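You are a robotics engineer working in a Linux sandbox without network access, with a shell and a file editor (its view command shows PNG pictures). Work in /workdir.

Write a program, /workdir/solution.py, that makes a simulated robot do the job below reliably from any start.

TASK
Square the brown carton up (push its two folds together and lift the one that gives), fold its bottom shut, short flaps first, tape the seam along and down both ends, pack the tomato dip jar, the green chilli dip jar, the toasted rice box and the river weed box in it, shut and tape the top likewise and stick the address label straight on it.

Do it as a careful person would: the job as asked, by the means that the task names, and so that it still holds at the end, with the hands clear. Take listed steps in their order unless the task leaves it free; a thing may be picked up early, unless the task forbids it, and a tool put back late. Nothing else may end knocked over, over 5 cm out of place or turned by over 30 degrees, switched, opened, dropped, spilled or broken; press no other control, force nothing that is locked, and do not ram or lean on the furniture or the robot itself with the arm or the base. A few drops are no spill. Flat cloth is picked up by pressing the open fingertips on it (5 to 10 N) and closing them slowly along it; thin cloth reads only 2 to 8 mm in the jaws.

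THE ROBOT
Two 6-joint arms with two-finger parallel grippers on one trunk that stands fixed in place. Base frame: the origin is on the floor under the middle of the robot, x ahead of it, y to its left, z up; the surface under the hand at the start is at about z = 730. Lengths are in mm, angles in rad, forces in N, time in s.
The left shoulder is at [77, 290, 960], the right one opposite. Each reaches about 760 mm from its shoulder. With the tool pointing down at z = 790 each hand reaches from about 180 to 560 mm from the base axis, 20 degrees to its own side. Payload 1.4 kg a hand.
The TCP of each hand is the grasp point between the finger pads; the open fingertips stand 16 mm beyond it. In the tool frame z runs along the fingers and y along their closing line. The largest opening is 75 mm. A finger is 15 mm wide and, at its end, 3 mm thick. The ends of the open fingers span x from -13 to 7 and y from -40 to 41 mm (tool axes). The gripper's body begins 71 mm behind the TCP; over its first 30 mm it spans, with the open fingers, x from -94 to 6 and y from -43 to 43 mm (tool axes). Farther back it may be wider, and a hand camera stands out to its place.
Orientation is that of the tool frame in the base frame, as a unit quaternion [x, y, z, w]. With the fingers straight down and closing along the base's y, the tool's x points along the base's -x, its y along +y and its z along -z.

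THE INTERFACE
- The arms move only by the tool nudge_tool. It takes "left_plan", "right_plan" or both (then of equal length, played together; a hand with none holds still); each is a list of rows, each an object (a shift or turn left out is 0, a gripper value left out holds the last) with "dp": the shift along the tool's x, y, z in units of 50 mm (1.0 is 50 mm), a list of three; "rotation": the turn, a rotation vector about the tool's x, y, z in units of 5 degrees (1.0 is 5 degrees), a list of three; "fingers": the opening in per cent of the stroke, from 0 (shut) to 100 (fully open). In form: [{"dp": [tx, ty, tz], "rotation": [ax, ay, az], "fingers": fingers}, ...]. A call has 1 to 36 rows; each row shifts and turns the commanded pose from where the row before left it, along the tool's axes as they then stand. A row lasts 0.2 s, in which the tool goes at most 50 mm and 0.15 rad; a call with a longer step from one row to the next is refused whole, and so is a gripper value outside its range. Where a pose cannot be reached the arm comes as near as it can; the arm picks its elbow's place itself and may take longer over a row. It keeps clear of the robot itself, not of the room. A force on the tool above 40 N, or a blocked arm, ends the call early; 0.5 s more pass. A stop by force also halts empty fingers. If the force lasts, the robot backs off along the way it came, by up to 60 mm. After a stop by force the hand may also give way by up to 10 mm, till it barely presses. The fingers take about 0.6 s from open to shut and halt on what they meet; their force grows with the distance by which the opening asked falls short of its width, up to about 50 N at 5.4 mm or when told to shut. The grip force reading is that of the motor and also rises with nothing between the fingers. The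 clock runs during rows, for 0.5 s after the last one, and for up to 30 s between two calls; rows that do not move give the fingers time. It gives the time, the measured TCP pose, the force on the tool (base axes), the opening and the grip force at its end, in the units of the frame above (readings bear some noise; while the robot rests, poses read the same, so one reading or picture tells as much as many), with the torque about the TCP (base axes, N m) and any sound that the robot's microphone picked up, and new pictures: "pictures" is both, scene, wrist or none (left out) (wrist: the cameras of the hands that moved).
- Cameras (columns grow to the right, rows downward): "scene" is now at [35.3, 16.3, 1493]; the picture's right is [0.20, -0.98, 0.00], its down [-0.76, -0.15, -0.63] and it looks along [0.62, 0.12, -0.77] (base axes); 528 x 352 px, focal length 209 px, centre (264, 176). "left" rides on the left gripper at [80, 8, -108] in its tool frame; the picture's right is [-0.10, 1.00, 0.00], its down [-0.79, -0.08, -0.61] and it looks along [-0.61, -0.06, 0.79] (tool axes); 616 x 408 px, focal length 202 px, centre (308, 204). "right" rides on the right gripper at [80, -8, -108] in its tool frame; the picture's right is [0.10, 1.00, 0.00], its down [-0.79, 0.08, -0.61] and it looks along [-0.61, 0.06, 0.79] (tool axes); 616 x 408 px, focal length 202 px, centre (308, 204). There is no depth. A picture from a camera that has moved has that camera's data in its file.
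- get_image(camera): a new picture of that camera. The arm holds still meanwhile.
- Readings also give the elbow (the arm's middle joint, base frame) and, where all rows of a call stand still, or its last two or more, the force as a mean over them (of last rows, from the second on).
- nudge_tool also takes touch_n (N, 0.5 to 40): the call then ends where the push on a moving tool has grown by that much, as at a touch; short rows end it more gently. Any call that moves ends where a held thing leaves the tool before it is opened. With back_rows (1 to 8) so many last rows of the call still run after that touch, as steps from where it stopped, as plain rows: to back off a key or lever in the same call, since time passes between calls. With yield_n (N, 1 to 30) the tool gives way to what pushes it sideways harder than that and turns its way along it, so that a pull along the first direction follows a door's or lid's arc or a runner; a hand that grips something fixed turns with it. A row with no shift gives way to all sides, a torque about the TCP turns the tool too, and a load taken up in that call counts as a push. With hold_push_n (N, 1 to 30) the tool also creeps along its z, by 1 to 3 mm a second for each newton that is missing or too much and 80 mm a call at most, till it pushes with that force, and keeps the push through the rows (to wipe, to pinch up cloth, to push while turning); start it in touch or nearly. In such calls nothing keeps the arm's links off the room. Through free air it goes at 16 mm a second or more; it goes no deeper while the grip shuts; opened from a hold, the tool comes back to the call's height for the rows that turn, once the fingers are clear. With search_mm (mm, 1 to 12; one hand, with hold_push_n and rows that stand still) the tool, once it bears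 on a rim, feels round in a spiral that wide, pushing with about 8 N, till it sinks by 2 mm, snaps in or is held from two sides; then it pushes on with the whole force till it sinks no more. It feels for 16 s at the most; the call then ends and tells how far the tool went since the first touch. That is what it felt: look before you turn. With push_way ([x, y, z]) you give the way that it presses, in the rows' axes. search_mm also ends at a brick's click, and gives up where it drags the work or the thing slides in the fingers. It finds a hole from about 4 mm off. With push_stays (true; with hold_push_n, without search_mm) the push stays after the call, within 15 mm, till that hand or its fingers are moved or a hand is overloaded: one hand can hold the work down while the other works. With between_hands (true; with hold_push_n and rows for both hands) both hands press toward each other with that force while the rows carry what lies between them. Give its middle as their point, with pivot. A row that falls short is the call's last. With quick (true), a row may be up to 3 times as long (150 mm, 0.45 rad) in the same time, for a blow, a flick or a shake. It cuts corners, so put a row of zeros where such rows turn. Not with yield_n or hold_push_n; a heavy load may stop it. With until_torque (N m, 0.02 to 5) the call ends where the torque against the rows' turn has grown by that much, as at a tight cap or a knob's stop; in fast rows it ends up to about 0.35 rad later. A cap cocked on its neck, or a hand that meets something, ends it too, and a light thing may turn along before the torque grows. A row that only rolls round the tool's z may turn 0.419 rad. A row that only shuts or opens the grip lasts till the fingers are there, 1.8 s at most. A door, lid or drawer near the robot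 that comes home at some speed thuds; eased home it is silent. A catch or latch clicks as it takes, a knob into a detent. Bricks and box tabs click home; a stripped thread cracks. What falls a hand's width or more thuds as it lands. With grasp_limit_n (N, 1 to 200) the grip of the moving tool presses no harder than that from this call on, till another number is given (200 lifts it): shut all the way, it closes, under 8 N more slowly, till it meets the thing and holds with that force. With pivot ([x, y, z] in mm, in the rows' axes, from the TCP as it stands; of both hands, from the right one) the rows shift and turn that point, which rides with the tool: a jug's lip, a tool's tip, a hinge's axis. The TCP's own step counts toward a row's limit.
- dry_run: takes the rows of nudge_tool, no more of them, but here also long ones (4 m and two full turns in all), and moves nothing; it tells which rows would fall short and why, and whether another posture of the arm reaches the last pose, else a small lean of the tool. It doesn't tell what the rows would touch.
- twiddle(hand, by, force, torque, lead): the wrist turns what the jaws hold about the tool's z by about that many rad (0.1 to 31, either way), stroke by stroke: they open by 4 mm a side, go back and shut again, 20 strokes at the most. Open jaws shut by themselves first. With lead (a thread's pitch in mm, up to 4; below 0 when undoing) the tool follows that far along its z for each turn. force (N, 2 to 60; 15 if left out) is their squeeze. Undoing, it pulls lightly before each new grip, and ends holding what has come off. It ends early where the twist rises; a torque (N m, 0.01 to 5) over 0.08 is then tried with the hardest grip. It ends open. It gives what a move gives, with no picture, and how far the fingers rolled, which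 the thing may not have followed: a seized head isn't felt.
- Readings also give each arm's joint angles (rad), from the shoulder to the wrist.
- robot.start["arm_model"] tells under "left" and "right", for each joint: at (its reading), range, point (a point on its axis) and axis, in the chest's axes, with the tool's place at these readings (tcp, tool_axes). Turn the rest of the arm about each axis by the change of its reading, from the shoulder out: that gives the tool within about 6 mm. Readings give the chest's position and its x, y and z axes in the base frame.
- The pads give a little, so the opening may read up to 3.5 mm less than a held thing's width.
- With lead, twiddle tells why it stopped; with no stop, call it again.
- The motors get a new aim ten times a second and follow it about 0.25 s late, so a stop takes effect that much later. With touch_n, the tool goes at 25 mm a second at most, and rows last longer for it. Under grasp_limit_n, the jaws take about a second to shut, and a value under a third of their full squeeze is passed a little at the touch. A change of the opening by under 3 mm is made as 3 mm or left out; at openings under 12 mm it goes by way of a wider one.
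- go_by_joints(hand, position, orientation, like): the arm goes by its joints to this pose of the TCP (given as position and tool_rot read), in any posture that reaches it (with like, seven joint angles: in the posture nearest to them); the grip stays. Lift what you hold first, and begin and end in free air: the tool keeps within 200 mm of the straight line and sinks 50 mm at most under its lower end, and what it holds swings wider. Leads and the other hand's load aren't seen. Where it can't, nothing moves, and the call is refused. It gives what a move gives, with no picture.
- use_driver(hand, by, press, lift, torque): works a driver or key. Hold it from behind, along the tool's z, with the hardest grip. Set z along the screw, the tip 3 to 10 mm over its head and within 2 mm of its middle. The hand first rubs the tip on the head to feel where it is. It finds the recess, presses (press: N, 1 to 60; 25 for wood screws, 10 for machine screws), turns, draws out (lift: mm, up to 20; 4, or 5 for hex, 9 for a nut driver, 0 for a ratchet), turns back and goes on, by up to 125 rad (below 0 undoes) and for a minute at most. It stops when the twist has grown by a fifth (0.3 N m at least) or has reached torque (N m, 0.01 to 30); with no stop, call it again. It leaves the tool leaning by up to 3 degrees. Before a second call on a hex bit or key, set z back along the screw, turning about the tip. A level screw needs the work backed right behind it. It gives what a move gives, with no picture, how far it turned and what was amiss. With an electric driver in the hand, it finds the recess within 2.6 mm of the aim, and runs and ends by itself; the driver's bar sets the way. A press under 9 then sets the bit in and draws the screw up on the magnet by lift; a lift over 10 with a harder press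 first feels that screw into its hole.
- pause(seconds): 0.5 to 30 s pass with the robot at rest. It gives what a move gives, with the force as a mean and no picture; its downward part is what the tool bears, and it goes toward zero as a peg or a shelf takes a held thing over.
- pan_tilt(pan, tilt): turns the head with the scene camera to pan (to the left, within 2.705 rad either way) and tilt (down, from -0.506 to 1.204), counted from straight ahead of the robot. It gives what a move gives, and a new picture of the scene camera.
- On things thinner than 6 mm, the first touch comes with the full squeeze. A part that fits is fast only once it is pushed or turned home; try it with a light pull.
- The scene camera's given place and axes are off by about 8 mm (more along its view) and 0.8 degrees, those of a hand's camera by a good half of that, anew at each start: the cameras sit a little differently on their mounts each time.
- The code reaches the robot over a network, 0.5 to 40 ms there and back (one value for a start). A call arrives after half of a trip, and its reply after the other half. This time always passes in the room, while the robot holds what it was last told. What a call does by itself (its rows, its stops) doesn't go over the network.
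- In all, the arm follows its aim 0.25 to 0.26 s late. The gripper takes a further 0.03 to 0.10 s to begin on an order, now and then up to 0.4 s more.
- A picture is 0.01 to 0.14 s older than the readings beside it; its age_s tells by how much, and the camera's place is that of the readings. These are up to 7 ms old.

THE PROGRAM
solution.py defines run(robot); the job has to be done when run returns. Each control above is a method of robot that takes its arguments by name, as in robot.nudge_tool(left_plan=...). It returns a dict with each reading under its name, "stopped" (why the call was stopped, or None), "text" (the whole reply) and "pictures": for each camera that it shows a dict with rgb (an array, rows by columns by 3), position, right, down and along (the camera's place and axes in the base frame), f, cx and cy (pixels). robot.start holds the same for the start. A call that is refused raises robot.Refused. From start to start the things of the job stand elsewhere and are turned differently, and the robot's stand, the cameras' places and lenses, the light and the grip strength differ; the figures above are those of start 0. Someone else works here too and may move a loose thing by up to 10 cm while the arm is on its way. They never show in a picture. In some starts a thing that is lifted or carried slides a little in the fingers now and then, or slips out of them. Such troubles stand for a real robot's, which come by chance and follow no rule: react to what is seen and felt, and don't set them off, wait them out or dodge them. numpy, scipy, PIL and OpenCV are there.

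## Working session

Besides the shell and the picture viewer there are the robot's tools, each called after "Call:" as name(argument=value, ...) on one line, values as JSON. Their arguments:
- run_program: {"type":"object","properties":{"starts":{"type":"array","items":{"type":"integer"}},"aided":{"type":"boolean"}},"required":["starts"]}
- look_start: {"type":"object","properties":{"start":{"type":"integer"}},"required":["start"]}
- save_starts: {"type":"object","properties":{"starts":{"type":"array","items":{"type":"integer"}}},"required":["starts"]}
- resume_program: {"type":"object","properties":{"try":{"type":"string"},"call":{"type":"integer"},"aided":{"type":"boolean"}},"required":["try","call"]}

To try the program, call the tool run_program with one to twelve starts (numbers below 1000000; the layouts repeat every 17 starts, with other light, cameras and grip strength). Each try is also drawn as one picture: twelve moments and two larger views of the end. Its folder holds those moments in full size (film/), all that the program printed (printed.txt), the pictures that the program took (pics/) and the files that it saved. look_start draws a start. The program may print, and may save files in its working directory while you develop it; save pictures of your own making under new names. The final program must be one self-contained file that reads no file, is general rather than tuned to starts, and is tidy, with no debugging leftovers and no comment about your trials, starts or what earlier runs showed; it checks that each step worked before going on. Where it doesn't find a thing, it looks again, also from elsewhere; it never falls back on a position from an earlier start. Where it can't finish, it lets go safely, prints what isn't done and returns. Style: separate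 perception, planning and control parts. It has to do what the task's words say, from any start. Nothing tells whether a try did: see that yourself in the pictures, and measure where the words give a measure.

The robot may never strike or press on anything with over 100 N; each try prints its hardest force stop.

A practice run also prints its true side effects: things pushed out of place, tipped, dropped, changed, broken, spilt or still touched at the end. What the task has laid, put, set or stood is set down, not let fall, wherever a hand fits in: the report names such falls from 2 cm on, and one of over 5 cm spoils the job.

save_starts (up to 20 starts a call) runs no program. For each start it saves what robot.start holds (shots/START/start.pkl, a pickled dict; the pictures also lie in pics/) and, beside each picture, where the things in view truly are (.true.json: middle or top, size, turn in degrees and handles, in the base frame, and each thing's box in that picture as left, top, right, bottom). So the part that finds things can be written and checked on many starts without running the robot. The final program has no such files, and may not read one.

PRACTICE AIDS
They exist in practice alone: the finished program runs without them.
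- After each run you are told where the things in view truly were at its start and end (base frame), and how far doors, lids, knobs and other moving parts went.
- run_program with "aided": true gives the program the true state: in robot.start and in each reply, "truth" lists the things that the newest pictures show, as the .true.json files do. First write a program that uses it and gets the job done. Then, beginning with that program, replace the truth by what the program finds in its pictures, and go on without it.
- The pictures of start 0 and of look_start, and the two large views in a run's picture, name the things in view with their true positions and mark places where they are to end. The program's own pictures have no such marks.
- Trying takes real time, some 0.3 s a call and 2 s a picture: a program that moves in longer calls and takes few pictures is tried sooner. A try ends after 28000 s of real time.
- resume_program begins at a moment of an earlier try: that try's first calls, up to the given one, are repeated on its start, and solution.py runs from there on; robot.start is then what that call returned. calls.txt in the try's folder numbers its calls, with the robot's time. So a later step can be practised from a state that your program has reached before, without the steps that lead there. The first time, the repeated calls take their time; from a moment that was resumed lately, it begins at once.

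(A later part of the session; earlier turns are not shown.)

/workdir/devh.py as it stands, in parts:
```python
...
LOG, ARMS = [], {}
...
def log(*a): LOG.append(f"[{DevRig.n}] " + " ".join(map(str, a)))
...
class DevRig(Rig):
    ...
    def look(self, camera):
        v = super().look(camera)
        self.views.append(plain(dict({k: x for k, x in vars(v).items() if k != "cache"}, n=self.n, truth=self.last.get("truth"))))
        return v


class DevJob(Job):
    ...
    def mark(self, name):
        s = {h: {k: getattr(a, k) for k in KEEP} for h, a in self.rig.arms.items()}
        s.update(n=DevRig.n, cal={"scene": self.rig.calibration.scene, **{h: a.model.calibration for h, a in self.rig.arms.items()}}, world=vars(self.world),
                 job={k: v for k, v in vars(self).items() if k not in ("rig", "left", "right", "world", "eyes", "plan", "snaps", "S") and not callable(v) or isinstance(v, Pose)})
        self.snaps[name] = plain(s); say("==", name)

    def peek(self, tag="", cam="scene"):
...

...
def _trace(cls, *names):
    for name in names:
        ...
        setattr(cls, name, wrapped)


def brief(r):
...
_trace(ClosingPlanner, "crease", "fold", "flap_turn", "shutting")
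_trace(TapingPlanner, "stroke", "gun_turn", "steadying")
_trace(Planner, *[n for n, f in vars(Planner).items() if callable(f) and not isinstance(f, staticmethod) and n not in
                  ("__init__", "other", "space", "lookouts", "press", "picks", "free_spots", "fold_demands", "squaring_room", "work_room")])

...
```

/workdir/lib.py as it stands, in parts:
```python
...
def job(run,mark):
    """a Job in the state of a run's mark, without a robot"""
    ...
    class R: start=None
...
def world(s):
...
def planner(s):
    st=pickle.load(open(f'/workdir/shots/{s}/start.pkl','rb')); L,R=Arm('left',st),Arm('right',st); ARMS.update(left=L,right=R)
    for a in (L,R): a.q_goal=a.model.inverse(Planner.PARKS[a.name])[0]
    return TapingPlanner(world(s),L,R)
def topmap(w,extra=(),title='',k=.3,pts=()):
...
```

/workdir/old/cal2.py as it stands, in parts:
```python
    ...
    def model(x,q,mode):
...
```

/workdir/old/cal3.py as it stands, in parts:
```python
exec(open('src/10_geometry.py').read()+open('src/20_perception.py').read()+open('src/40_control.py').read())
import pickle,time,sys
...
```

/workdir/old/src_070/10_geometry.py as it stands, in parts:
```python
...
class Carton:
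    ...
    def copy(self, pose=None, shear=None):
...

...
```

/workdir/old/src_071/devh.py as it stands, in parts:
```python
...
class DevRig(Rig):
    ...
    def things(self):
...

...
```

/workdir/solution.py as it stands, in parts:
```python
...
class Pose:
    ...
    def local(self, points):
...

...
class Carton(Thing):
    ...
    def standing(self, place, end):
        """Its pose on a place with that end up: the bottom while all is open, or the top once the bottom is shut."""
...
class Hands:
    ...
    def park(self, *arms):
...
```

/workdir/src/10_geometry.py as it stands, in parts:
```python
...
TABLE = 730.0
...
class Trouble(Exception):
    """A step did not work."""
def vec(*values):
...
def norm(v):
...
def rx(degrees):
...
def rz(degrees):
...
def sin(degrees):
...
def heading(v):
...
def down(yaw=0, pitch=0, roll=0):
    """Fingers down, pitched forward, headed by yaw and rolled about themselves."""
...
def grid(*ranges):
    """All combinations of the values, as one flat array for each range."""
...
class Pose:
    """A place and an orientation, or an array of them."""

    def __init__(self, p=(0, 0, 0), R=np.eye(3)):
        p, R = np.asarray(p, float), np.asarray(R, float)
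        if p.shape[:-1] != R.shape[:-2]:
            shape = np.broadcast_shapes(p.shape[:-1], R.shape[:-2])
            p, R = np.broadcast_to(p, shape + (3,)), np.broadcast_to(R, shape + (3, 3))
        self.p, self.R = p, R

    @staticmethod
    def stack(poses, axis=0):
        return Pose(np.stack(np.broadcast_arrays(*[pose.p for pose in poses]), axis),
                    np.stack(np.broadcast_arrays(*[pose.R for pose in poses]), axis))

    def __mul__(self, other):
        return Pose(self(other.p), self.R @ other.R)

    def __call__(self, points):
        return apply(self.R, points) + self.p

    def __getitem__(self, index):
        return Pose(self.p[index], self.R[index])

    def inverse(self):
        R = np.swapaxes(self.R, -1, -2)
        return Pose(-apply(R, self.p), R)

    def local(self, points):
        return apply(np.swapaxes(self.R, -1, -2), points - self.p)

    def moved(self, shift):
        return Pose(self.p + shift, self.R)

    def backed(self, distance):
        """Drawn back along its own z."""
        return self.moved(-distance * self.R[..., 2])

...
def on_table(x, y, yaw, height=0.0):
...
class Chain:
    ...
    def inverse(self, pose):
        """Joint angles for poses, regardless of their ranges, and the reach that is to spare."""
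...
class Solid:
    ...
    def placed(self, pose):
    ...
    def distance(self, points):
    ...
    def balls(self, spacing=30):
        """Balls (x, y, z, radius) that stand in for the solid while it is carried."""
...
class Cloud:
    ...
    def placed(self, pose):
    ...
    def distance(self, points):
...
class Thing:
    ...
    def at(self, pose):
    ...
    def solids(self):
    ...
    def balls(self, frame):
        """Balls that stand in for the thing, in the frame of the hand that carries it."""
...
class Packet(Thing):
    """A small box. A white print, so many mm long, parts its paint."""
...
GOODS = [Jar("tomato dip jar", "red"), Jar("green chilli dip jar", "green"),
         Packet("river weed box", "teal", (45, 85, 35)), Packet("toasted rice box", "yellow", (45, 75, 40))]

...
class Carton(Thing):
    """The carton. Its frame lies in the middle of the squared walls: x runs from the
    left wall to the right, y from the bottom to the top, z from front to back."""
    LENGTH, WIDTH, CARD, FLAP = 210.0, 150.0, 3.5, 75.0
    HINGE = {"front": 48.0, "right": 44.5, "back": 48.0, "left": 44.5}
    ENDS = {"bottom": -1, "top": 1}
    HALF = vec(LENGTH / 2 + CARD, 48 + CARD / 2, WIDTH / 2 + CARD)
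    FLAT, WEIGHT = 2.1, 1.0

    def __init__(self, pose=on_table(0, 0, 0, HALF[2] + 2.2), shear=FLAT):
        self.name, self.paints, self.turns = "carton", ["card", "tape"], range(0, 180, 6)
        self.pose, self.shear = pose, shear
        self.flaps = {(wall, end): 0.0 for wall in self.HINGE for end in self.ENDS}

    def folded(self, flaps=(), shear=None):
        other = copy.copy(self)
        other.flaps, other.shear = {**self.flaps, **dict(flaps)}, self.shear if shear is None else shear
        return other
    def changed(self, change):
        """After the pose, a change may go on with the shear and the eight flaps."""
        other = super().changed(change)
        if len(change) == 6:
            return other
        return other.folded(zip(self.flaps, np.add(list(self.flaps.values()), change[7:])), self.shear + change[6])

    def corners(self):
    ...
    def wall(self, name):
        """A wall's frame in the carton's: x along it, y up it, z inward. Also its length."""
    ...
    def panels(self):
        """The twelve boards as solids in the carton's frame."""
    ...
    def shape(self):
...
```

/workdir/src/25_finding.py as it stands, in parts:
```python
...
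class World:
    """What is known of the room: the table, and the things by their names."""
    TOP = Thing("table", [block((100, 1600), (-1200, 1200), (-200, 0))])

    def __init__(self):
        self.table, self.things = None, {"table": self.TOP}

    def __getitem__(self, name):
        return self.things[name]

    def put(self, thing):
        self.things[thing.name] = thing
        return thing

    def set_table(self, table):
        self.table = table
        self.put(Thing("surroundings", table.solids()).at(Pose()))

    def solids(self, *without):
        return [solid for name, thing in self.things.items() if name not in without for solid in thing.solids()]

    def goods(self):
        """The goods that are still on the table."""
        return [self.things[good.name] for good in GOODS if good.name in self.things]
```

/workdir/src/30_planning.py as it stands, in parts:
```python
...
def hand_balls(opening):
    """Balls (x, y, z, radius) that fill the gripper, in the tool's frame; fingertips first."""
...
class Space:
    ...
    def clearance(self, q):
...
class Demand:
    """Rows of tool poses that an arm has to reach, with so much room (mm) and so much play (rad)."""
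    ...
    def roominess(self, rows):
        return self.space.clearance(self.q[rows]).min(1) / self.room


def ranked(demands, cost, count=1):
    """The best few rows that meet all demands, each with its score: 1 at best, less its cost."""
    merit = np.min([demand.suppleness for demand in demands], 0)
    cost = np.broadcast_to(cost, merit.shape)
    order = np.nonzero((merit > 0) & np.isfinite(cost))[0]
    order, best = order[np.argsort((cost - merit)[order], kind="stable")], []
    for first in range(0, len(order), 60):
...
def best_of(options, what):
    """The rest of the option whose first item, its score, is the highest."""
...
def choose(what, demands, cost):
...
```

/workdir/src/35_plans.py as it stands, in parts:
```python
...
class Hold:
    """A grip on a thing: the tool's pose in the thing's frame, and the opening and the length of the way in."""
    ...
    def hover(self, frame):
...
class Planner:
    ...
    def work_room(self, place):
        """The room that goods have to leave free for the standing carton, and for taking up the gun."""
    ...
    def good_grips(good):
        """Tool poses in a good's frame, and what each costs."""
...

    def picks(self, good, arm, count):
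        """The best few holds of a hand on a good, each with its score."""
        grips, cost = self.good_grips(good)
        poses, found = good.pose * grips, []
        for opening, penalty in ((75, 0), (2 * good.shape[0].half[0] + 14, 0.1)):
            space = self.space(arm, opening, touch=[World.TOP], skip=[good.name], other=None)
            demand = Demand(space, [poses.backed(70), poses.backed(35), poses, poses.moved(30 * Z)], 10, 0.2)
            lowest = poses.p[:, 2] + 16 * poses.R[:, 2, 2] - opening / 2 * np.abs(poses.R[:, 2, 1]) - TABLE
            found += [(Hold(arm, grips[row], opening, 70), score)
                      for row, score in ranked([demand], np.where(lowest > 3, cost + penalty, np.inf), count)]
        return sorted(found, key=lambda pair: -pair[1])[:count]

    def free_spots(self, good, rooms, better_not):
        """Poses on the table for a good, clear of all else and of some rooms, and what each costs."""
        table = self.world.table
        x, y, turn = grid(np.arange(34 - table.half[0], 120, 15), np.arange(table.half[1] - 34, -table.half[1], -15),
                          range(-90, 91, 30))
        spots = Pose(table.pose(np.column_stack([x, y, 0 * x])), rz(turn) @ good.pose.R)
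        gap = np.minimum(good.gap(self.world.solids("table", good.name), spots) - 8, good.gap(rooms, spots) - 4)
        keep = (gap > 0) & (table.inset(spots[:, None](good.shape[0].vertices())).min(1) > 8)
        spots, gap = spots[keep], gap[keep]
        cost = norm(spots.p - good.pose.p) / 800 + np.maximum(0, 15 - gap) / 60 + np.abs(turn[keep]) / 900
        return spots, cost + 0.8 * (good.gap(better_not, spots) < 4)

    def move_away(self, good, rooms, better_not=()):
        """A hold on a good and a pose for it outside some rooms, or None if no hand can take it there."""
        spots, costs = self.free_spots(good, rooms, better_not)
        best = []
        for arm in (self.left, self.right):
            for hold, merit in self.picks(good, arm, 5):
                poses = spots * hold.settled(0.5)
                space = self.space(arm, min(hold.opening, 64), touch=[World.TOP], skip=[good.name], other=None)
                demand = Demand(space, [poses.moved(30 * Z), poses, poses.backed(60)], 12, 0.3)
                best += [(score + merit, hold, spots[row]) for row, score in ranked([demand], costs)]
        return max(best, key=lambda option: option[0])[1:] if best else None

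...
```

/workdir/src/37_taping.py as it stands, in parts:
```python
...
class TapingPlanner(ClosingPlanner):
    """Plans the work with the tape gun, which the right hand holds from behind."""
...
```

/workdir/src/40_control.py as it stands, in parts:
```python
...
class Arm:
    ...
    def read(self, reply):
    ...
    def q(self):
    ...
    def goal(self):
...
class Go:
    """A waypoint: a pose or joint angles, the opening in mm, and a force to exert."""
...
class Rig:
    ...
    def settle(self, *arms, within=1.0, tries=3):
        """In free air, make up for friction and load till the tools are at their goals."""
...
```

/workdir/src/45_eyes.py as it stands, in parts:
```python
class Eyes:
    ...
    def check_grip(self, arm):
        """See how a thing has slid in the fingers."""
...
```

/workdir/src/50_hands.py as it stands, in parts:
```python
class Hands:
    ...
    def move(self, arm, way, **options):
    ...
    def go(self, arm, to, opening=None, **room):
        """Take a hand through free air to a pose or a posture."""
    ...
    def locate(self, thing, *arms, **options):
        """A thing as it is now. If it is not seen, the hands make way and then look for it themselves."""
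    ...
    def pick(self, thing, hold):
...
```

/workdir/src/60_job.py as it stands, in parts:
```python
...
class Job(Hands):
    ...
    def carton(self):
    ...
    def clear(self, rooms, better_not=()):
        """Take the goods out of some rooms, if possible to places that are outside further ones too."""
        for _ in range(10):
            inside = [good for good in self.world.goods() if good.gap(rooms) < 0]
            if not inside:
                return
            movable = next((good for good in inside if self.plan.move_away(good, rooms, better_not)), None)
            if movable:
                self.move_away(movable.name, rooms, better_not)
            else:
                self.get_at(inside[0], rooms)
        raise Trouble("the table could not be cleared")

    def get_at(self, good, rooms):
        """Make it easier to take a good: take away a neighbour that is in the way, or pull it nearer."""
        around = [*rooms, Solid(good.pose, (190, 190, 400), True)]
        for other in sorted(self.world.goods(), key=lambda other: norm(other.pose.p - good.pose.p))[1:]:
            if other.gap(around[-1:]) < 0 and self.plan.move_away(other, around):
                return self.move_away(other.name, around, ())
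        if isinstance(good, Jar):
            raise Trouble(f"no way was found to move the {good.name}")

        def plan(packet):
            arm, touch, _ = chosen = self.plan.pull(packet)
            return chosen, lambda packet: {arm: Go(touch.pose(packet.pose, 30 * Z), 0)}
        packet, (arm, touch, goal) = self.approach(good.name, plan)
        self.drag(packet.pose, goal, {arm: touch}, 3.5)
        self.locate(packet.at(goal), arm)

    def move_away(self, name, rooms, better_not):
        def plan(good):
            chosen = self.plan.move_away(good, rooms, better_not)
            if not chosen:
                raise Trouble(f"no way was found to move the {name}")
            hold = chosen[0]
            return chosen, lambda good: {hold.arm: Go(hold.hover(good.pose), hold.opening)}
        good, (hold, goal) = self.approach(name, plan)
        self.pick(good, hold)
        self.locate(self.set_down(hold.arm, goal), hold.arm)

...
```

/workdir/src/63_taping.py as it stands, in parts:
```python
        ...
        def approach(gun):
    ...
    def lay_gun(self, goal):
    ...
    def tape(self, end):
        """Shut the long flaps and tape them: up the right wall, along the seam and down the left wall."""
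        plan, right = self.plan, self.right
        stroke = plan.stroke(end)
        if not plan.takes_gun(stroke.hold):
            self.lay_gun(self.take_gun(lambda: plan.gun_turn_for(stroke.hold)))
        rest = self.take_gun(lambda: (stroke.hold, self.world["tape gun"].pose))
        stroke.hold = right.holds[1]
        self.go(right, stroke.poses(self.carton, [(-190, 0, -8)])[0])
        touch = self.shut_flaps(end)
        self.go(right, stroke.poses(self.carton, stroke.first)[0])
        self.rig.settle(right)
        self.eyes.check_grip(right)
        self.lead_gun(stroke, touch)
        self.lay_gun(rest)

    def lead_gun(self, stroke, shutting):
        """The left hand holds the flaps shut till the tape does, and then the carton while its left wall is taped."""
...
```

```bash
cd /workdir && cat > src/38_packing.py <<'E'


class PackingPlanner(TapingPlanner):
    """Plans how the right hand puts the goods into the carton. They keep to the left, out of the right flap's sweep.

    A slot is: a place on the carton's floor, and how much farther to the right the good is lowered."""
    SLOTS = {"tomato dip jar": (-77, 40, 9), "green chilli dip jar": (-77, -40, 9),
             "toasted rice box": (-4, 35, 7), "river weed box": (-7, -35, 10)}
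    HEIGHTS = (195, 140, 95, 50, 8)

    def way_in(self, good, goal):
        """A good's poses from over the carton down to its goal, which is in the frame of the carton's floor."""
        floor = self.world["carton"].floor()
        return [floor * goal.moved(vec(self.SLOTS[good.name][2], 0, height)) for height in self.HEIGHTS] + [floor * goal]

    def packing_grips(self, good):
        """The grip that fits best into the carton, in each of a good's like turns, and the good's goal with each.

        The hand tilts to lift its camera over the left flap, and leans away from the long wall."""
        carton, (x, y, _), (half_width, _, half_height) = self.world["carton"], self.SLOTS[good.name], good.shape[0].half
        jar = isinstance(good, Jar)
        tilt, along, lean, yaw = grid((6, 10, 14, 18, 22), (0,) if jar else (-24, -18, -12, -6), (0, 5, 10, 14),
                                      range(-30, 31, 10) if jar else (0,))
        grips = Pose(np.column_stack([0 * along, along, 0 * along + 2 * half_height - 4]), down(90, -tilt))
        goals = Pose(np.column_stack([0 * lean + x, 0 * lean + y, half_width * sin(lean)]), rx(np.sign(y) * lean) @ rz(yaw - 90))
        space = self.space(self.right, 2 * half_width + 6, skip=[carton.name, good.name], other=None)
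        space.solids += [panel.placed(carton.pose) for (_, end), panel in carton.panels().items() if end != "bottom"]
        space.solids += [solid.placed(carton.floor()) for packed in self.world.packed for solid in packed.solids()]
        demand = Demand(space, [pose * grips for pose in self.way_in(good, goals)], 12, 0.2)
        row = choose(f"pack the {good.name}", [demand], lean / 80 - along / 150 + tilt / 100)
        turns = Pose(R=rz(np.arange(0, 360, 20 if jar else 180)))
        return turns * grips[row], goals[row] * turns.inverse()

    def packing(self, good):
        """The hold and the goal for a good, or None if it cannot be taken in that way where it is."""
        grips, goals = self.packing_grips(good)
        options = [(score, Hold(self.right, grips[row], opening, 70), goals[row]) for opening, penalty in self.openings(good)
                   for row, score in ranked([self.pick_demand(good, self.right, good.pose * grips, opening)], penalty)
                   if score > 0.15]
        return best_of(options, "take a good") if options else None

    def staging(self, good):
        """A hold on a good, and a pose on the table from which the right hand can pack it. None if there is none."""
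        grips, _ = self.packing_grips(good)
        spots, costs = self.free_spots(good, (), ())
        near = norm((spots.p - self.right.model.chain.base)[:, :2]) < 510
        poses = spots[near][:, None] * grips
        demand = self.pick_demand(good, self.right, Pose(poses.p.reshape(-1, 3), poses.R.reshape(-1, 3, 3)), self.openings(good)[1][0])
        merit = demand.merits().reshape(-1, len(grips.p)).max(1)
        return self.carry(good, spots[near], np.where(merit > 0.5, costs[near] - 1.5 * merit, np.inf))
E
python - <<'E'
import re
s=open('src/35_plans.py').read()
a=s.index('    def picks(self, good, arm, count):'); b=s.index('    def free_spots(')
s=s[:a]+'''    @staticmethod
    def openings(good):
        """The openings with which a hand may come at a good, each with its cost."""
        return (75, 0), (2 * good.shape[0].half[0] + 14, 0.1)

    def pick_demand(self, good, arm, poses, opening):
        space = self.space(arm, opening, touch=[World.TOP], skip=[good.name], other=None)
        return Demand(space, [poses.backed(70), poses.backed(35), poses, poses.moved(30 * Z)], 10, 0.2)

    def picks(self, good, arm, count):
        """The best few holds of a hand on a good, each with its score."""
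        grips, cost = self.good_grips(good)
        poses, found = good.pose * grips, []
        for opening, penalty in self.openings(good):
            lowest = poses.p[:, 2] + 16 * poses.R[:, 2, 2] - opening / 2 * np.abs(poses.R[:, 2, 1]) - TABLE
            found += [(Hold(arm, grips[row], opening, 70), score) for row, score in
                      ranked([self.pick_demand(good, arm, poses, opening)], np.where(lowest > 3, cost + penalty, np.inf), count)]
        return sorted(found, key=lambda pair: -pair[1])[:count]

'''+s[b:]
s=s.replace('''        spots, costs = self.free_spots(good, rooms, better_not)
        best = []
''','''        return self.carry(good, *self.free_spots(good, rooms, better_not))

    def carry(self, good, spots, costs):
        """The best hold on a good and the best of some poses to take it to, or None."""
        best = []
''')
open('src/35_plans.py','w').write(s)
s=open('src/30_planning.py').read()
s=s.replace('''        return self.space.clearance(self.q[rows]).min(1) / self.room
''','''        return self.space.clearance(self.q[rows]).min(1) / self.room

    def merits(self):
        """How well each row is met: 1 at best, and not above 0 if it is not."""
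        merit, reached = self.suppleness.copy(), np.nonzero(self.suppleness > 0)[0]
        for rows in np.array_split(reached, 1 + len(reached) // 200):
            merit[rows] = np.minimum(merit[rows], self.roominess(rows))
        return merit
''')
open('src/30_planning.py','w').write(s)
s=open('src/25_finding.py').read()
s=s.replace('''        self.table, self.things = None, {"table": self.TOP}
''','''        self.table, self.things, self.packed = None, {"table": self.TOP}, []
''').replace('"""What is known of the room: the table, and the things by their names."""','"""What is known of the room: the table, the things by their names, and the goods on the carton\'s floor."""')
open('src/25_finding.py','w').write(s)
s=open('src/10_geometry.py').read()
s=s.replace('''         Packet("river weed box", "teal", (45, 85, 35)), Packet("toasted rice box", "yellow", (45, 75, 40))]''','''         Packet("toasted rice box", "yellow", (45, 75, 40)), Packet("river weed box", "teal", (45, 85, 35))]''')
s=s.replace('''    @staticmethod
    def long_walls(end):''','''    def floor(self):
        """The frame on the middle of the upright carton's floor: x runs along it to the right, z up."""
        return on_table(*self.pose.p[:2], heading(self.pose.R[:, 0]), 2 * self.CARD)

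    @staticmethod
    def long_walls(end):''')
s=s.replace('''        self.pose, self.shear = pose, shear
''','''        self.pose, self.shear, self.taped = pose, shear, ()
''')
s=s.replace('''        return other.folded(zip(self.flaps, np.add(list(self.flaps.values()), change[7:])), self.shear + change[6])
''','''        return other.folded({key: angle + step for (key, angle), step in zip(self.flaps.items(), change[7:])
                             if key[1] not in self.taped}, self.shear + change[6] * (not self.taped))

    def sealed(self, end):
        other = self.folded({(wall, end): 90 for wall in self.HINGE}, 90)
        other.taped = (*self.taped, end)
        return other
''')
s=s.replace('''    FLAT, WEIGHT = 2.1, 1.0
''','''    FLAT, WEIGHT = 2.1, 1.0
    taped = ()
''').replace("self.pose, self.shear, self.taped = pose, shear, ()","self.pose, self.shear = pose, shear")
open('src/10_geometry.py','w').write(s)
s=open('src/63_taping.py').read()
s=s.replace('''        self.lead_gun(stroke, touch)
        self.lay_gun(rest)
''','''        self.lead_gun(stroke, touch)
        self.world.put(self.carton.sealed(end))
        self.lay_gun(rest)
''')
open('src/63_taping.py','w').write(s)
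s=open('src/50_hands.py').read()
s=s.replace("TapingPlanner(","PackingPlanner(")
open('src/50_hands.py','w').write(s)
s=open('src/60_job.py').read()
s=s.replace('''            movable = next((good for good in inside if self.plan.move_away(good, rooms, better_not)), None)
            if movable:
                self.move_away(movable.name, rooms, better_not)
''','''            movable = next((good for good in inside if away(good)), None)
            if movable:
                self.carry(movable.name, away)
''').replace('''further ones too."""
        for _ in range(10):''','''further ones too."""
        def away(good):
            return self.plan.move_away(good, rooms, better_not)

        for _ in range(10):''').replace("return self.move_away(other.name, around, ())","return self.carry(other.name, lambda other: self.plan.move_away(other, around))")
s=s.replace('''    def move_away(self, name, rooms, better_not):
        def plan(good):
            chosen = self.plan.move_away(good, rooms, better_not)
''','''    def carry(self, name, choice):
        """Put a good elsewhere on the table. The choice takes the good, and gives a hold and a goal."""
        def plan(good):
            chosen = choice(good)
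''')
open('src/60_job.py','w').write(s)
s=open('lib.py').read()
s=s.replace("return TapingPlanner(","return PackingPlanner(")
open('lib.py','w').write(s)
s=open('devh.py').read()
s=s.replace('_trace(TapingPlanner,','_trace(PackingPlanner, "packing", "staging")\n_trace(TapingPlanner,').replace('"squaring_room", "work_room")','"squaring_room", "work_room", "pick_demand", "carry", "stopovers", "tipping")')
open('devh.py','w').write(s)
E
cat > src/64_packing.py <<'E'

    # ---------------------------------------------------------------- packing

    def pack(self, name):
        """Put a good into the carton, by way of a place nearer to the right hand if it cannot take it where it is."""
        def plan(good):
            chosen = self.plan.packing(good)
            if not chosen:
                raise Trouble(f"no way was found to take the {name}")
            return chosen, lambda good: {arm: Go(chosen[0].hover(good.pose), chosen[0].opening)}

        arm = self.right
        self.bring_near(name)
        good, (hold, goal) = self.approach(name, plan)
        self.pick(good, hold)
        self.go(arm, self.plan.way_in(good, goal)[0] * arm.holds[1].pose)
        self.rig.settle(arm)
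        self.eyes.check_grip(arm)
        self.locate(self.carton, arm, spread=Carton.LOOSE)
        way = [pose * arm.holds[1].pose for pose in self.plan.way_in(good, goal)]
        self.move(arm, way[0])
        for pose in way[1:-1]:
            self.rig.settle(arm, within=1.5, tries=2)
            self.move(arm, pose, speed=70)
        self.move(arm, [way[-1].moved(6 * Z), way[-1].moved(-2 * Z)], speed=30)
        arm.load, arm.trim = (0.0, np.zeros(3)), np.zeros(6)
        self.move(arm, Go(way[-1], 2 * good.shape[0].half[0] + 6), rest=2)
        arm.holds = arm.held = None
        self.move(arm, [way[-1].moved(30 * Z), *way[2::-1]], speed=110)
        self.world.packed.append(good.at(Pose(goal.p * (1, 1, 0), rz(heading(goal.R[:, 0])))))

    def bring_near(self, name):
        for _ in range(5):
            good = self.locate(self.world[name])
            if self.plan.packing(good):
                return
            if self.plan.staging(good):
                self.carry(name, self.plan.staging)
            else:
                self.get_at(good, self.plan.work_room(self.place))
        raise Trouble(f"the {name} could not be brought near")
E
cat > t.py <<'E'
from lib import *
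j=job('098','placed'); P=j.plan; j.world.put(j.carton.sealed('bottom'))
for g in GOODS:
    g=j.world[g.name]; t=time.time()
    G,goals=P.packing_grips(g); print(g.name,brief(G[0]),brief(goals[0]))
    P.packing(g); print(LOG[-1]); P.staging(g); print(LOG[-1])
    j.world.packed.append(g.at(goals[0])); del j.world.things[g.name]
E
python t.py
```

```text
tomato dip jar <[ 0.  0. 62.] x[ -0. -99.  10.] z[ -0. -10. -99.]> <[-77.  40.   6.] x[-17. -96. -24.] z[  0. -24.  97.]>
[519] plan packing 0.0s None
[519] plan staging 4.9s Hold(left <[ 0.  0. 62.] x[-100.    0.    0.] z[   0.    0. -100.]> 75) <[424.  49. 730.] x[97. 23. -0.] z[  0.  -0. 100.]>Traceback (most recent call last):
  File "/workdir/t.py", line 5, in <module>
    G,goals=P.packing_grips(g); print(g.name,brief(G[0]),brief(goals[0]))
            ~~~~~~~~~~~~~~~^^^
  File "<string>", line 1852, in packing_grips
  File "<string>", line 1251, in choose
  File "<string>", line 1246, in best_of
lib.Trouble: no way was found to pack the green chilli dip jar
```

```bash
cd /workdir && cat > t.py <<'E'
from lib import *
import lib
j=job('098','placed'); P=j.plan; j.world.put(j.carton.sealed('bottom'))
ch=lib.choose
def spy(what,D,cost):
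    d=D[0]; m=d.merits(); ok=d.suppleness>0; print(what,'reach',ok.sum(),'of',len(ok),'best supple',d.suppleness.max())
    rows=np.nonzero(ok)[0]
    if len(rows):
        c=d.space.clearance(d.q[rows]); i=np.argmax(c.min(1)); print(' best',rows[i],c[i],d.suppleness[rows[i]]); 
        C,r=d.space.balls(d.q[rows[i]]); k=np.argmin(c[i])
        dd=np.array([distance([s],C[k])-r for s in d.space.solids]); a,b=np.unravel_index(dd.argmin(),dd.shape); print(' solid',a-len(dd),'ball',b,hand_balls(58)[b] if b<len(hand_balls(0)) else 'arm')
    try: return ch(what,D,cost)
    except Trouble: return 0
lib.choose=spy
for g in GOODS:
    g=j.world[g.name]; t=time.time()
    G,goals=P.packing_grips(g); print(g.name,brief(G[0]),brief(goals[0]))
    j.world.packed.append(g.at(Pose(goals[0].p*(1,1,0),rz(heading(goals[0].R[:,0]))))); del j.world.things[g.name]
E
python t.py
```

```text
pack the tomato dip jar reach 60 of 140 best supple 1.0
 best 107 [81.  31.8 13.6 14.  13.8 13.8] 1.0
 solid -7 ball 1 [ 2.  30.5 13.   3. ]
tomato dip jar <[ 0.  0. 62.] x[ -0. -99.  10.] z[ -0. -10. -99.]> <[-77.  40.   6.] x[-17. -96. -24.] z[  0. -24.  97.]>
pack the green chilli dip jar reach 24 of 140 best supple 1.0
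 best 3 [ 74.2  19.3  -3.7 -10.9 -11.8 -11.9] 0.11382181124187762
 solid -4 ball 26 [-80. -40. -55.  14.]
green chilli dip jar <[ 0.  0. 62.] x[ -0. -99.  10.] z[ -0. -10. -99.]> <[-77. -40.   0.] x[-50. -87.   0.] z[  0.   0. 100.]>
pack the toasted rice box reach 31 of 80 best supple 1.0
 best 39 [62.2 16.9 10.6  7.3  6.8  2.3] 0.8844704160239492
 solid -3 ball 48 [  86.    0. -116.   24.]
toasted rice box <[  0. -18.  36.] x[ -0. -97.  24.] z[ -0. -24. -97.]> <[-4. 35.  5.] x[  0. -97. -24.] z[  0. -24.  97.]>
pack the river weed box reach 9 of 80 best supple 0.4198760275135749
 best 12 [ 44.9   7.3  -6.5 -11.6 -10.7 -10.7] 0.2756864400343584
 solid -6 ball 29 [ -8. -40. -55.  14.]
river weed box <[  0. -24.  31.] x[ -0. -99.  10.] z[ -0. -10. -99.]> <[ -7. -35.   0.] x[   0. -100.    0.] z[  0.   0. 100.]>
```

```bash
cd /workdir && python - <<'E'
s=open('src/38_packing.py').read()
s=s.replace('''    A slot is: a place on the carton's floor, and how much farther to the right the good is lowered."""
    SLOTS = {"tomato dip jar": (-77, 40, 9), "green chilli dip jar": (-77, -40, 9),
             "toasted rice box": (-4, 35, 7), "river weed box": (-7, -35, 10)}''','''    A slot is a place on the carton's floor, and the place over which the good is lowered."""
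    SLOTS = {"tomato dip jar": ((-77, 46), (-67, 40)), "green chilli dip jar": ((-77, -19), (-67, -19)),
             "toasted rice box": ((-4, 44), (1, 38)), "river weed box": ((-7, -18), (4, -18))}''')
s=s.replace('''        floor = self.world["carton"].floor()
        return [floor * goal.moved(vec(self.SLOTS[good.name][2], 0, height)) for''','''        floor, aside = self.world["carton"].floor(), np.diff(self.SLOTS[good.name], axis=0)[0]
        return [floor * goal.moved(vec(*aside, height)) for''')
s=s.replace('carton, (x, y, _), (half_width, _, half_height) = self.world["carton"], self.SLOTS[good.name], good','carton, (x, y), (half_width, _, half_height) = self.world["carton"], self.SLOTS[good.name][0], good')
s=s.replace("2 * half_width + 6, skip","45, skip")
s=s.replace('''        demand = Demand(space, [pose * grips for pose in self.way_in(good, goals)], 12, 0.2)
        row = choose(f"pack the {good.name}", [demand], ''','''        way = [pose * grips for pose in self.way_in(good, goals)]
        demands = [Demand(space, way[:-1], 12, 0.2), Demand(space, way[-1:], 3, 0.2)]
        row = choose(f"pack the {good.name}", demands, ''')
s=s.replace("(-24, -18, -12, -6), (0, 5, 10, 14)","(-24, -18, -12, -6), (-4, 0, 4, 8, 12)").replace("half_width * sin(lean)","half_width * np.abs(sin(lean))").replace("lean / 80 -","np.abs(lean) / 80 -")
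open('src/38_packing.py','w').write(s)
E
python t.py
```

```text
pack the tomato dip jar reach 53 of 175 best supple 1.0
 best 170 [82.9 34.3 17.9 16.1 16.2] 0.9907147507743741
 solid -7 ball 25 [ -8.  40. -55.  14.]
tomato dip jar <[ 0.  0. 62.] x[ -0. -99.  10.] z[ -0. -10. -99.]> <[-77.  46.   5.] x[-34. -92. -20.] z[  0. -21.  98.]>
pack the green chilli dip jar reach 40 of 175 best supple 1.0
 best 4 [79.5 32.4 19.4  1.7  2.5] 0.16956496669820686
 solid -4 ball 29 [ -8. -40. -55.  14.]
green chilli dip jar <[ 0.  0. 62.] x[ -0. -99.  10.] z[ -0. -10. -99.]> <[-77. -19.   2.] x[ 17. -98.  -7.] z[  0.  -7. 100.]>
pack the toasted rice box reach 22 of 100 best supple 1.0
 best 34 [60.3 15.5 11.8  5.9  5.6] 0.7051947757078991
 solid -3 ball 48 [  86.    0. -116.   24.]
toasted rice box <[ 0. -6. 36.] x[ -0. -98.  17.] z[ -0. -17. -98.]> <[-4. 44.  5.] x[  0. -98. -21.] z[  0. -21.  98.]>
pack the river weed box reach 17 of 100 best supple 0.7254757981679871
 best 15 [52.4 24.9  3.7  2.5  3.3] 0.5751182501845276
 solid -6 ball 39 [ -8. -29. -84.  16.]
river weed box <[  0. -24.  31.] x[ -0. -99.  10.] z[ -0. -10. -99.]> <[ -7. -18.   2.] x[   0. -100.   -7.] z[  0.  -7. 100.]>
```

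```bash
cd /workdir && sed -i 's/Demand(space, way\[:-1\], 12, 0.2), Demand(space, way\[-1:\], 3, 0.2)/Demand(space, way[:-1], 12, 0.1), Demand(space, way[-1:], 3, 0.1)/' src/38_packing.py && python t.py && cat > x.py <<'E'
RESUME=('098_start*','placed')
def main(j):
    L,R=j.left,j.right; P=j.plan; j.world.put(j.carton.sealed('bottom'))
    for g in GOODS:
        j.pack(g.name); j.rig.look('right'); log('TRUE',[(n[:6],j.carton.floor().local(v['centre']).round(0),v['yaw'],v['tilt']) for n,v in j.rig.seen.items() if n.endswith(('jar','box'))]); j.mark(g.name.split()[0])
    j.park(R); j.peek(); j.mark('packed')
E
cat src/*.py devh.py x.py > solution.py; python fake.py 5 v
```

```text
pack the tomato dip jar reach 53 of 175 best supple 1.0
 best 170 [82.9 34.3 17.9 16.1 16.2] 1.0
 solid -7 ball 25 [ -8.  40. -55.  14.]
tomato dip jar <[ 0.  0. 62.] x[ -0. -99.  10.] z[ -0. -10. -99.]> <[-77.  46.   5.] x[-34. -92. -20.] z[  0. -21.  98.]>
pack the green chilli dip jar reach 40 of 175 best supple 1.0
 best 4 [79.5 32.4 19.4  1.7  2.5] 0.33912993339641373
 solid -4 ball 29 [ -8. -40. -55.  14.]
green chilli dip jar <[ 0.  0. 62.] x[ -0. -99.  10.] z[ -0. -10. -99.]> <[-77. -19.   2.] x[ 17. -98.  -7.] z[  0.  -7. 100.]>
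pack the toasted rice box reach 22 of 100 best supple 1.0
 best 34 [60.3 15.5 11.8  5.9  5.6] 1.0
 solid -3 ball 48 [  86.    0. -116.   24.]
toasted rice box <[ 0. -6. 36.] x[ -0. -98.  17.] z[ -0. -17. -98.]> <[-4. 44.  5.] x[  0. -98. -21.] z[  0. -21.  98.]>
pack the river weed box reach 17 of 100 best supple 1.0
 best 15 [52.4 24.9  3.7  2.5  3.3] 1.0
 solid -6 ball 39 [ -8. -29. -84.  16.]
river weed box <[  0. -24.  31.] x[ -0. -99.  10.] z[ -0. -10. -99.]> <[ -7. -18.   2.] x[   0. -100.   -7.] z[  0.  -7. 100.]>
5 12s [547] == tomato [563] == green [592] == toasted [592] !! Trouble('no way was found to pack the river weed box') pack:2813 bring_near:2835 wrapped:2963 packing:1859 packing_grips:1853 choose:1251 best_of:1246 calls 592
```

```bash
cd /workdir && cat > t.py <<'E'
from lib import *
j=job('098','placed'); R=j.right; m=R.model; np.set_printoptions(precision=2)
print(m.chain.low,m.chain.high,m.calibration)
for x,y in((490,-160),(460,-160),(460,-190),(490,-135)):
  F=on_table(x,y,-52,7)
  for s,z in(((-67,-19),62),((-20,-18),31),((-20,-18),230)):
    for lean in (0,8):
        p=F*Pose((*s,0),rx(-lean))*Pose(z*Z,down(0,-10)); q,mg=m.inverse(p); print(x,y,s,z,lean,round(norm((p.p-m.chain.base)[:2])),q,round(mg,2))
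E
python t.py
```

```text
[-2.58 -1.54  0.03 -1.54  0.03 -2.06] [3.02 2.06 2.55 1.54 3.11 2.06] [-0.01 -0.01  0.02  0.07 -0.02 -0.03 17.1  -1.33  0.84 -0.95 -0.94  1.46  0.    0.   -0.  ]
490 -160 (-67, -19) 62 0 415 [0.3  0.77 1.54 0.89 1.41 1.21] 0.65
490 -160 (-67, -19) 62 8 424 [0.33 0.92 1.28 1.13 1.45 1.24] 0.41
490 -160 (-20, -18) 31 0 429 [0.2  0.9  1.43 0.88 1.41 1.11] 0.65
490 -160 (-20, -18) 31 8 433 [0.23 1.03 1.19 1.12 1.47 1.14] 0.42
490 -160 (-20, -18) 230 0 429 [0.2  0.73 0.92 1.57 1.41 1.11] -0.03
490 -160 (-20, -18) 230 8 459 [0.25 1.12 0.24 1.97 1.47 1.16] -0.44
460 -160 (-67, -19) 62 0 389 [0.33 0.67 1.71 0.81 1.41 1.23] 0.73
460 -160 (-67, -19) 62 8 397 [0.35 0.81 1.49 1.03 1.45 1.26] 0.5
460 -160 (-20, -18) 31 0 401 [0.22 0.81 1.62 0.79 1.41 1.12] 0.75
460 -160 (-20, -18) 31 8 405 [0.24 0.92 1.41 1.01 1.47 1.15] 0.53
460 -160 (-20, -18) 230 0 401 [0.22 0.58 1.17 1.47 1.41 1.12] 0.07
460 -160 (-20, -18) 230 8 431 [0.27 0.94 0.56 1.83 1.46 1.18] -0.3
460 -190 (-67, -19) 62 0 376 [0.25 0.65 1.76 0.8  1.41 1.15] 0.73
460 -190 (-67, -19) 62 8 384 [0.28 0.78 1.54 1.01 1.46 1.19] 0.52
460 -190 (-20, -18) 31 0 391 [0.15 0.79 1.65 0.79 1.42 1.05] 0.75
460 -190 (-20, -18) 31 8 395 [0.18 0.9  1.45 0.99 1.48 1.09] 0.54
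460 -190 (-20, -18) 230 0 391 [0.15 0.56 1.21 1.47 1.42 1.05] 0.07
460 -190 (-20, -18) 230 8 421 [0.21 0.88 0.68 1.78 1.48 1.12] -0.25
490 -135 (-67, -19) 62 0 427 [0.36 0.8  1.5  0.9  1.4  1.26] 0.63
490 -135 (-67, -19) 62 8 435 [0.38 0.95 1.22 1.15 1.44 1.29] 0.38
490 -135 (-20, -18) 31 0 438 [0.26 0.92 1.4  0.89 1.41 1.16] 0.64
490 -135 (-20, -18) 31 8 442 [0.28 1.06 1.14 1.14 1.46 1.19] 0.4
490 -135 (-20, -18) 230 0 438 [0.26 0.76 0.86 1.58 1.41 1.16] -0.05
490 -135 (-20, -18) 230 8 469 [0.3  1.13 0.24 1.96 1.46 1.21] -0.43
```

```bash
cd /workdir && python - <<'E'
s=open('src/38_packing.py').read()
s=s.replace("    HEIGHTS = (195, 140, 95, 50, 8)\n","    DESCENT = ((195, 20), (140, 12), (95, 4), (50, 0), (8, 0))\n")
s=s.replace('''which is in the frame of the carton's floor."""''','''which is in the frame of the carton's floor.

        High up, the hand cannot point straight down, so the good leans toward the robot at first."""''')
s=s.replace("[floor * goal.moved(vec(*aside, height)) for height in self.HEIGHTS] + [floor * goal]","[floor * Pose(goal.p + (*aside, height), rx(lean) @ goal.R) for height, lean in self.DESCENT] + [floor * goal]")
s=s.replace("(-4, 0, 4, 8, 12)","(0, 4, 8, 12)").replace("np.abs(sin(lean))","sin(lean)").replace("np.abs(lean) / 80","lean / 80").replace("12, 0.1), Demand(space, way[-1:], 3, 0.1)","12, 0.15), Demand(space, way[-1:], 3, 0.15)")
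s=s.replace("((-77, -19), (-67, -19))","((-77, -28), (-67, -24))").replace("((-7, -18), (4, -18))","((-7, -24), (4, -23))")
open('src/38_packing.py','w').write(s)
E
cat > t.py <<'E'
from lib import *
import lib
j=job('098','placed'); P=j.plan; j.world.put(j.carton.sealed('bottom'))
ch=lib.choose
def spy(what,D,cost):
    i=ch(what,D,cost); d=D[0]; c=d.space.clearance(d.q[i]); C,r=d.space.balls(d.q[i]); k=np.argmin(c)
    dd=np.array([distance([s],C[k])-r for s in d.space.solids]); a,b=np.unravel_index(dd.argmin(),dd.shape); print(c,d.suppleness[i].round(2),' solid',a-len(dd),hand_balls(45)[b] if b<len(hand_balls(0)) else 'arm',end=' ')
    return i
lib.choose=spy
c=j.carton
for pl in ((490,-160,-52),(460,-160,-52),(510,-135,-48)):
  j.world.put(c.at(c.standing(on_table(*pl),'top'))); j.world.packed=[]
  for g in GOODS:
    j.world.things.pop(g.name,0)
    G,goals=P.packing_grips(g); print(g.name[:5],G.p[0],(100*G.R[0,2,0]).round(),(100*goals.R[0,1,2]).round())
    j.world.packed.append(g.at(Pose(goals[0].p*(1,1,0),rz(heading(goals[0].R[:,0])))))
E
python t.py; cat src/*.py devh.py x.py > solution.py; python fake.py 5 v; grep "plan" /tmp/fk/log5.txt | cut -c1-200
```

```text
[70.1 28.8 19.9 15.4 13.6] 1.0  solid -3 [-80. -29. -84.  16.] tomat [ 0.  0. 62.] 10.0 -21.0
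[65.9 22.1 18.2 12.4 12.9] 1.0  solid -8 [-80.   33.5 -55.   14. ] green [ 0.  0. 62.] 10.0 0.0
[67.4 21.4  9.7  2.3  1.2] 1.0  solid -7 [-80. -29. -84.  16.] toast [ 0. -6. 36.] 17.0 -21.0
5 14s [547] == tomato [563] == green [592] == toasted [592] !! Trouble('no way was found to pack the river weed box') pack:2815 bring_near:2837 wrapped:2965 packing:1861 packing_grips:1855 choose:1251 best_of:1246 calls 592
[519] plan packing 0.0s None
[519] plan staging 4.9s Hold(left <[ 0.  0. 62.] x[-100.    0.    0.] z[   0.    0. -100.]> 75) <[424.  49. 730.] x[97. 23. -0.] z[  0.  -0. 100.]>
[519] plan staging 4.9s Hold(left <[ 0.  0. 62.] x[-100.    0.    0.] z[   0.    0. -100.]> 75) <[424.  49. 730.] x[97. 23. -0.] z[  0.  -0. 100.]>
[530] plan packing 0.0s Hold(right <[ 0.  0. 62.] x[ 64. -76.  10.] z[  7.  -8. -99.]> 75) <[-77.  46.   5.] x[-87. -49. -10.] z[  0. -21.  98.]>
[530] plan packing 0.0s Hold(right <[ 0.  0. 62.] x[ 64. -76.  10.] z[  7.  -8. -99.]> 75) <[-77.  46.   5.] x[-87. -49. -10.] z[  0. -21.  98.]>
[547] plan packing 0.0s Hold(right <[ 0.  0. 62.] x[ 98. -17.  10.] z[ 10.  -2. -99.]> 75) <[-77. -28.   0.] x[-77. -64.   0.] z[  0.   0. 100.]>
[547] plan packing 0.0s Hold(right <[ 0.  0. 62.] x[ 98. -17.  10.] z[ 10.  -2. -99.]> 75) <[-77. -28.   0.] x[-77. -64.   0.] z[  0.   0. 100.]>
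[563] plan packing 0.0s None
[563] plan staging 1.1s Hold(left <[ 0.  0. 36.] x[  0.  77. -64.] z[ -0. -64. -77.]> 75) <[409.  49. 730.] x[73. 68.  0.] z[ -0.  -0. 100.]>
[563] plan staging 1.1s Hold(left <[ 0.  0. 36.] x[  0.  77. -64.] z[ -0. -64. -77.]> 75) <[409.  49. 730.] x[73. 68.  0.] z[ -0.  -0. 100.]>
[575] plan packing 0.0s Hold(right <[ 0. -6. 36.] x[ -0. -98.  17.] z[ -0. -17. -98.]> 75) <[-4. 44.  5.] x[  0. -98. -21.] z[  0. -21.  98.]>
[575] plan packing 0.0s Hold(right <[ 0. -6. 36.] x[ -0. -98.  17.] z[ -0. -17. -98.]> 75) <[-4. 44.  5.] x[  0. -98. -21.] z[  0. -21.  98.]>
    if self.plan.packing(good):Traceback (most recent call last):
  File "/workdir/t.py", line 15, in <module>
    G,goals=P.packing_grips(g); print(g.name[:5],G.p[0],(100*G.R[0,2,0]).round(),(100*goals.R[0,1,2]).round())
            ~~~~~~~~~~~~~~~^^^
  File "<string>", line 1855, in packing_grips
  File "/workdir/t.py", line 6, in spy
    i=ch(what,D,cost); d=D[0]; c=d.space.clearance(d.q[i]); C,r=d.space.balls(d.q[i]); k=np.argmin(c)
  File "<string>", line 1251, in choose
  File "<string>", line 1246, in best_of
lib.Trouble: no way was found to pack the river weed box
```

```bash
cd /workdir && cat > t.py <<'E'
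from lib import *
import lib
j=job('098','placed'); P=j.plan; j.world.put(j.carton.sealed('bottom'))
def spy(what,D,cost):
    d=D[0]
    if 'box' in what:
      for i in range(len(d.q)):
        if i%4!=(3 if 'rice' in what else 1) or i<32: continue
        c=d.space.clearance(d.q[i]); C,r=d.space.balls(d.q[i]); k=np.argmin(c)
        dd=np.array([distance([s],C[k])-r for s in d.space.solids]); a,b=np.unravel_index(dd.argmin(),dd.shape); print(i//16,i//4%4,c,D[1].space.clearance(D[1].q[i]),d.suppleness[i].round(2),' solid',d.space.solids[a].pose.p.round(0),hand_balls(45)[b] if b<len(hand_balls(0)) else 'arm')
    return 0
lib.choose=spy
for g in GOODS:
    j.world.things.pop(g.name,0)
    G,goals=P.packing_grips(g); j.world.packed.append(g.at(Pose(goals[0].p*(1,1,0),rz(heading(goals[0].R[:,0])))))
print({k:v.placed(j.carton.pose).pose.p.round(0) for k,v in j.carton.panels().items() if k[1]=='top'})
E
python t.py
```

```text
2 0 [67.8 21.8 12.3  4.6  5. ] [-4.3] 1.0  solid [ 549. -113.  865.] [-80.   33.5 -55.   14. ]
2 1 [67.8 21.8 12.3  4.6  5. ] [-4.4] 1.0  solid [ 549. -113.  865.] [-80.   33.5 -55.   14. ]
2 2 [67.9 21.8 12.4  4.2  2.9] [-4.5] 1.0  solid [ 555. -245.  861.] [-80. -29. -84.  16.]
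2 3 [67.9 21.8  7.7 -1.8 -3.1] [-4.6] 1.0  solid [ 555. -245.  861.] [-80. -29. -84.  16.]
3 0 [67.4 21.5  8.5  3.3 -3.3] [-12.8] 1.0  solid [ 549. -113.  865.] arm
3 1 [67.  21.6  8.5  3.3 -3.3] [-13.] 1.0  solid [ 555. -245.  861.] arm
3 2 [64.9 21.6  8.5 -0.1 -3.3] [-12.2] 1.0  solid [ 555. -245.  861.] arm
3 3 [63.1 20.1  5.  -6.1 -7.5] [-11.] 1.0  solid [ 555. -245.  861.] [-80. -29. -84.  16.]
4 0 [ 63.8  21.3   6.    2.  -12.6] [-21.4] 1.0  solid [ 555. -245.  861.] arm
4 1 [ 61.2  21.4   6.    2.  -11.7] [-20.4] 1.0  solid [ 555. -245.  861.] arm
4 2 [59.1 18.5  1.2 -3.9 -9. ] [-18.5] 1.0  solid [ 555. -245.  861.] arm
4 3 [ 57.3  14.3  -2.8  -9.9 -11.6] [-14.4] 1.0  solid [ 555. -245.  861.] [ -44.    0. -140.   31.]
2 0 [ 42.9  16.3   2.9   8.3 -10.6] [-7.8] 1.0  solid [ 555. -245.  861.] arm
2 1 [ 42.9  16.3   2.9   7.2 -14.3] [-11.3] 1.0  solid [ 555. -245.  861.] arm
2 2 [ 43.   16.3   2.9   1.2 -16.1] [-17.1] 1.0  solid [ 555. -245.  861.] arm
2 3 [ 43.   16.4   2.9  -4.8 -16.1] [-21.9] 1.0  solid [ 555. -245.  861.] arm
3 0 [ 42.6  14.3   2.9   8.  -23.9] [-18.3] 1.0  solid [ 555. -245.  861.] arm
3 1 [ 42.7  14.3   2.9   2.8 -24.6] [-24.9] 1.0  solid [ 555. -245.  861.] arm
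3 2 [ 42.7  14.3   2.9  -3.2 -22.8] [-31.3] 1.0  solid [ 555. -245.  861.] arm
3 3 [ 42.7  14.3   2.4  -9.1 -18.1] [-32.4] 1.0  solid [ 555. -245.  861.] arm
4 0 [ 42.4  11.3   2.8   5.  -30.2] [-29.4] 1.0  solid [ 555. -245.  861.] arm
4 1 [ 42.5  11.3   2.8  -1.  -23.6] [-35.4] 1.0  solid [ 555. -245.  861.] arm
4 2 [ 42.5  11.4   1.3  -7.  -17. ] [-28.8] 1.0  solid [ 555. -245.  861.] arm
4 3 [ 42.5  11.4  -1.3 -13.  -14.8] [-22.2] 1.0  solid [ 555. -245.  861.] [ -44.    0. -140.   31.]
{('front', 'top'): array([ 549., -113.,  865.]), ('right', 'top'): array([ 555., -245.,  861.]), ('back', 'top'): array([ 429., -206.,  865.]), ('left', 'top'): array([424., -76., 862.])}
```

```bash
cd /workdir && python - <<'E'
s=open('src/38_packing.py').read()
s=s.replace('''for (_, end), panel in carton.panels().items() if end != "bottom"]''','''for (_, end), panel in giving.panels().items() if end != "bottom"]''')
s=s.replace('''        space = self.space(self.right, 45,''','''        giving = carton.folded({(wall, "top"): -9 for wall in Carton.HINGE})
        space = self.space(self.right, 45,''')
s=s.replace("2 * half_height - 4","2 * half_height - 2").replace("(6, 10, 14, 18, 22)","(6, 9, 12, 15)").replace("(-24, -18, -12, -6)","(-20, -16, -12, -8)")
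s=s.replace("Demand(space, way[:-1], 12, 0.15)","Demand(space, way[:-1], 18, 0.15)").replace("lean / 80 - along / 150 + tilt / 100","lean / 100 - along / 300 + tilt / 200")
s=s.replace("The hand tilts to lift its camera over the left flap, and leans away from the long wall.","The hand tilts to lift its camera over the left flap, and leans away from the long wall. The flaps give a little.")
open('src/38_packing.py','w').write(s)
E
cat > t.py <<'E'
from lib import *
import lib
j=job('098','placed'); P=j.plan; j.world.put(j.carton.sealed('bottom'))
ch=lib.choose
def spy(what,D,cost):
    i=ch(what,D,cost); d=D[0]; c=d.space.clearance(d.q[i]); C,r=d.space.balls(d.q[i]); k=np.argmin(c)
    dd=np.array([distance([s],C[k])-r for s in d.space.solids]); a,b=np.unravel_index(dd.argmin(),dd.shape); print(c,D[1].space.clearance(D[1].q[i]),d.suppleness[i].round(2),' solid',a-len(dd),hand_balls(45)[b] if b<len(hand_balls(0)) else 'arm',end=' ')
    return i
lib.choose=spy
c=j.carton
for pl in ((490,-160,-52),(460,-160,-52),(510,-135,-48)):
  j.world.put(c.at(c.standing(on_table(*pl),'top'))); j.world.packed=[]
  for g in GOODS:
    j.world.things.pop(g.name,0)
    G,goals=P.packing_grips(g); print(g.name[:5],G.p[0],(100*G.R[0,2,0]).round(),(100*goals.R[0,1,2]).round())
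    j.world.packed.append(g.at(Pose(goals[0].p*(1,1,0),rz(heading(goals[0].R[:,0])))))
E
python t.py; cat src/*.py devh.py x.py > solution.py; python fake.py 5 v
```

```text
[77.7 41.2 31.3 22.3 19.5] [13.5] 1.0  solid -8 [ 2. 24. 13.  3.] tomat [ 0.  0. 64.] 10.0 -21.0
[70.7 32.1 28.7 22.8 15.2] [11.] 1.0  solid -1 [-14.  24.   4.   4.] green [ 0.  0. 64.] 16.0 0.0
[76.3 35.4 23.4 15.5  9.3] [2.1] 1.0  solid -9 [-80.   33.5 -55.   14. ] toast [ 0. -8. 38.] 10.0 -21.0
[52.9 30.3 18.1 15.4  8.8] [3.5] 1.0  solid -8 [-80.  29. -84.  16.] river [ 0. -8. 33.] 10.0 7.0
[77.7 41.2 31.3 22.3 19.5] [13.5] 1.0  solid -8 [ 2. 24. 13.  3.] tomat [ 0.  0. 64.] 10.0 -21.0
[70.7 32.1 28.7 22.8 15.2] [11.] 1.0  solid -1 [-14.  24.   4.   4.] green [ 0.  0. 64.] 16.0 0.0
[76.3 35.4 23.4 15.5  9.3] [2.1] 1.0  solid -9 [-80.   33.5 -55.   14. ] toast [ 0. -8. 38.] 10.0 -21.0
[52.9 30.3 18.1 15.4  8.8] [3.5] 1.0  solid -8 [-80.  29. -84.  16.] river [ 0. -8. 33.] 10.0 7.0
[77.7 41.2 31.3 22.3 19.5] [13.5] 1.0  solid -8 [ 2. 24. 13.  3.] tomat [ 0.  0. 64.] 10.0 -21.0
[70.7 32.1 28.7 22.8 15.2] [11.] 1.0  solid -1 [-14.  24.   4.   4.] green [ 0.  0. 64.] 16.0 0.0
[76.3 35.4 23.4 15.5  9.3] [2.1] 1.0  solid -9 [-80.   33.5 -55.   14. ] toast [ 0. -8. 38.] 10.0 -21.0
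[52.9 30.3 18.1 15.4  8.8] [3.5] 1.0  solid -8 [-80.  29. -84.  16.] river [ 0. -8. 33.] 10.0 7.0
5 16s [547] == tomato [563] == green [592] == toasted [621] == river [623] == packed calls 623
```

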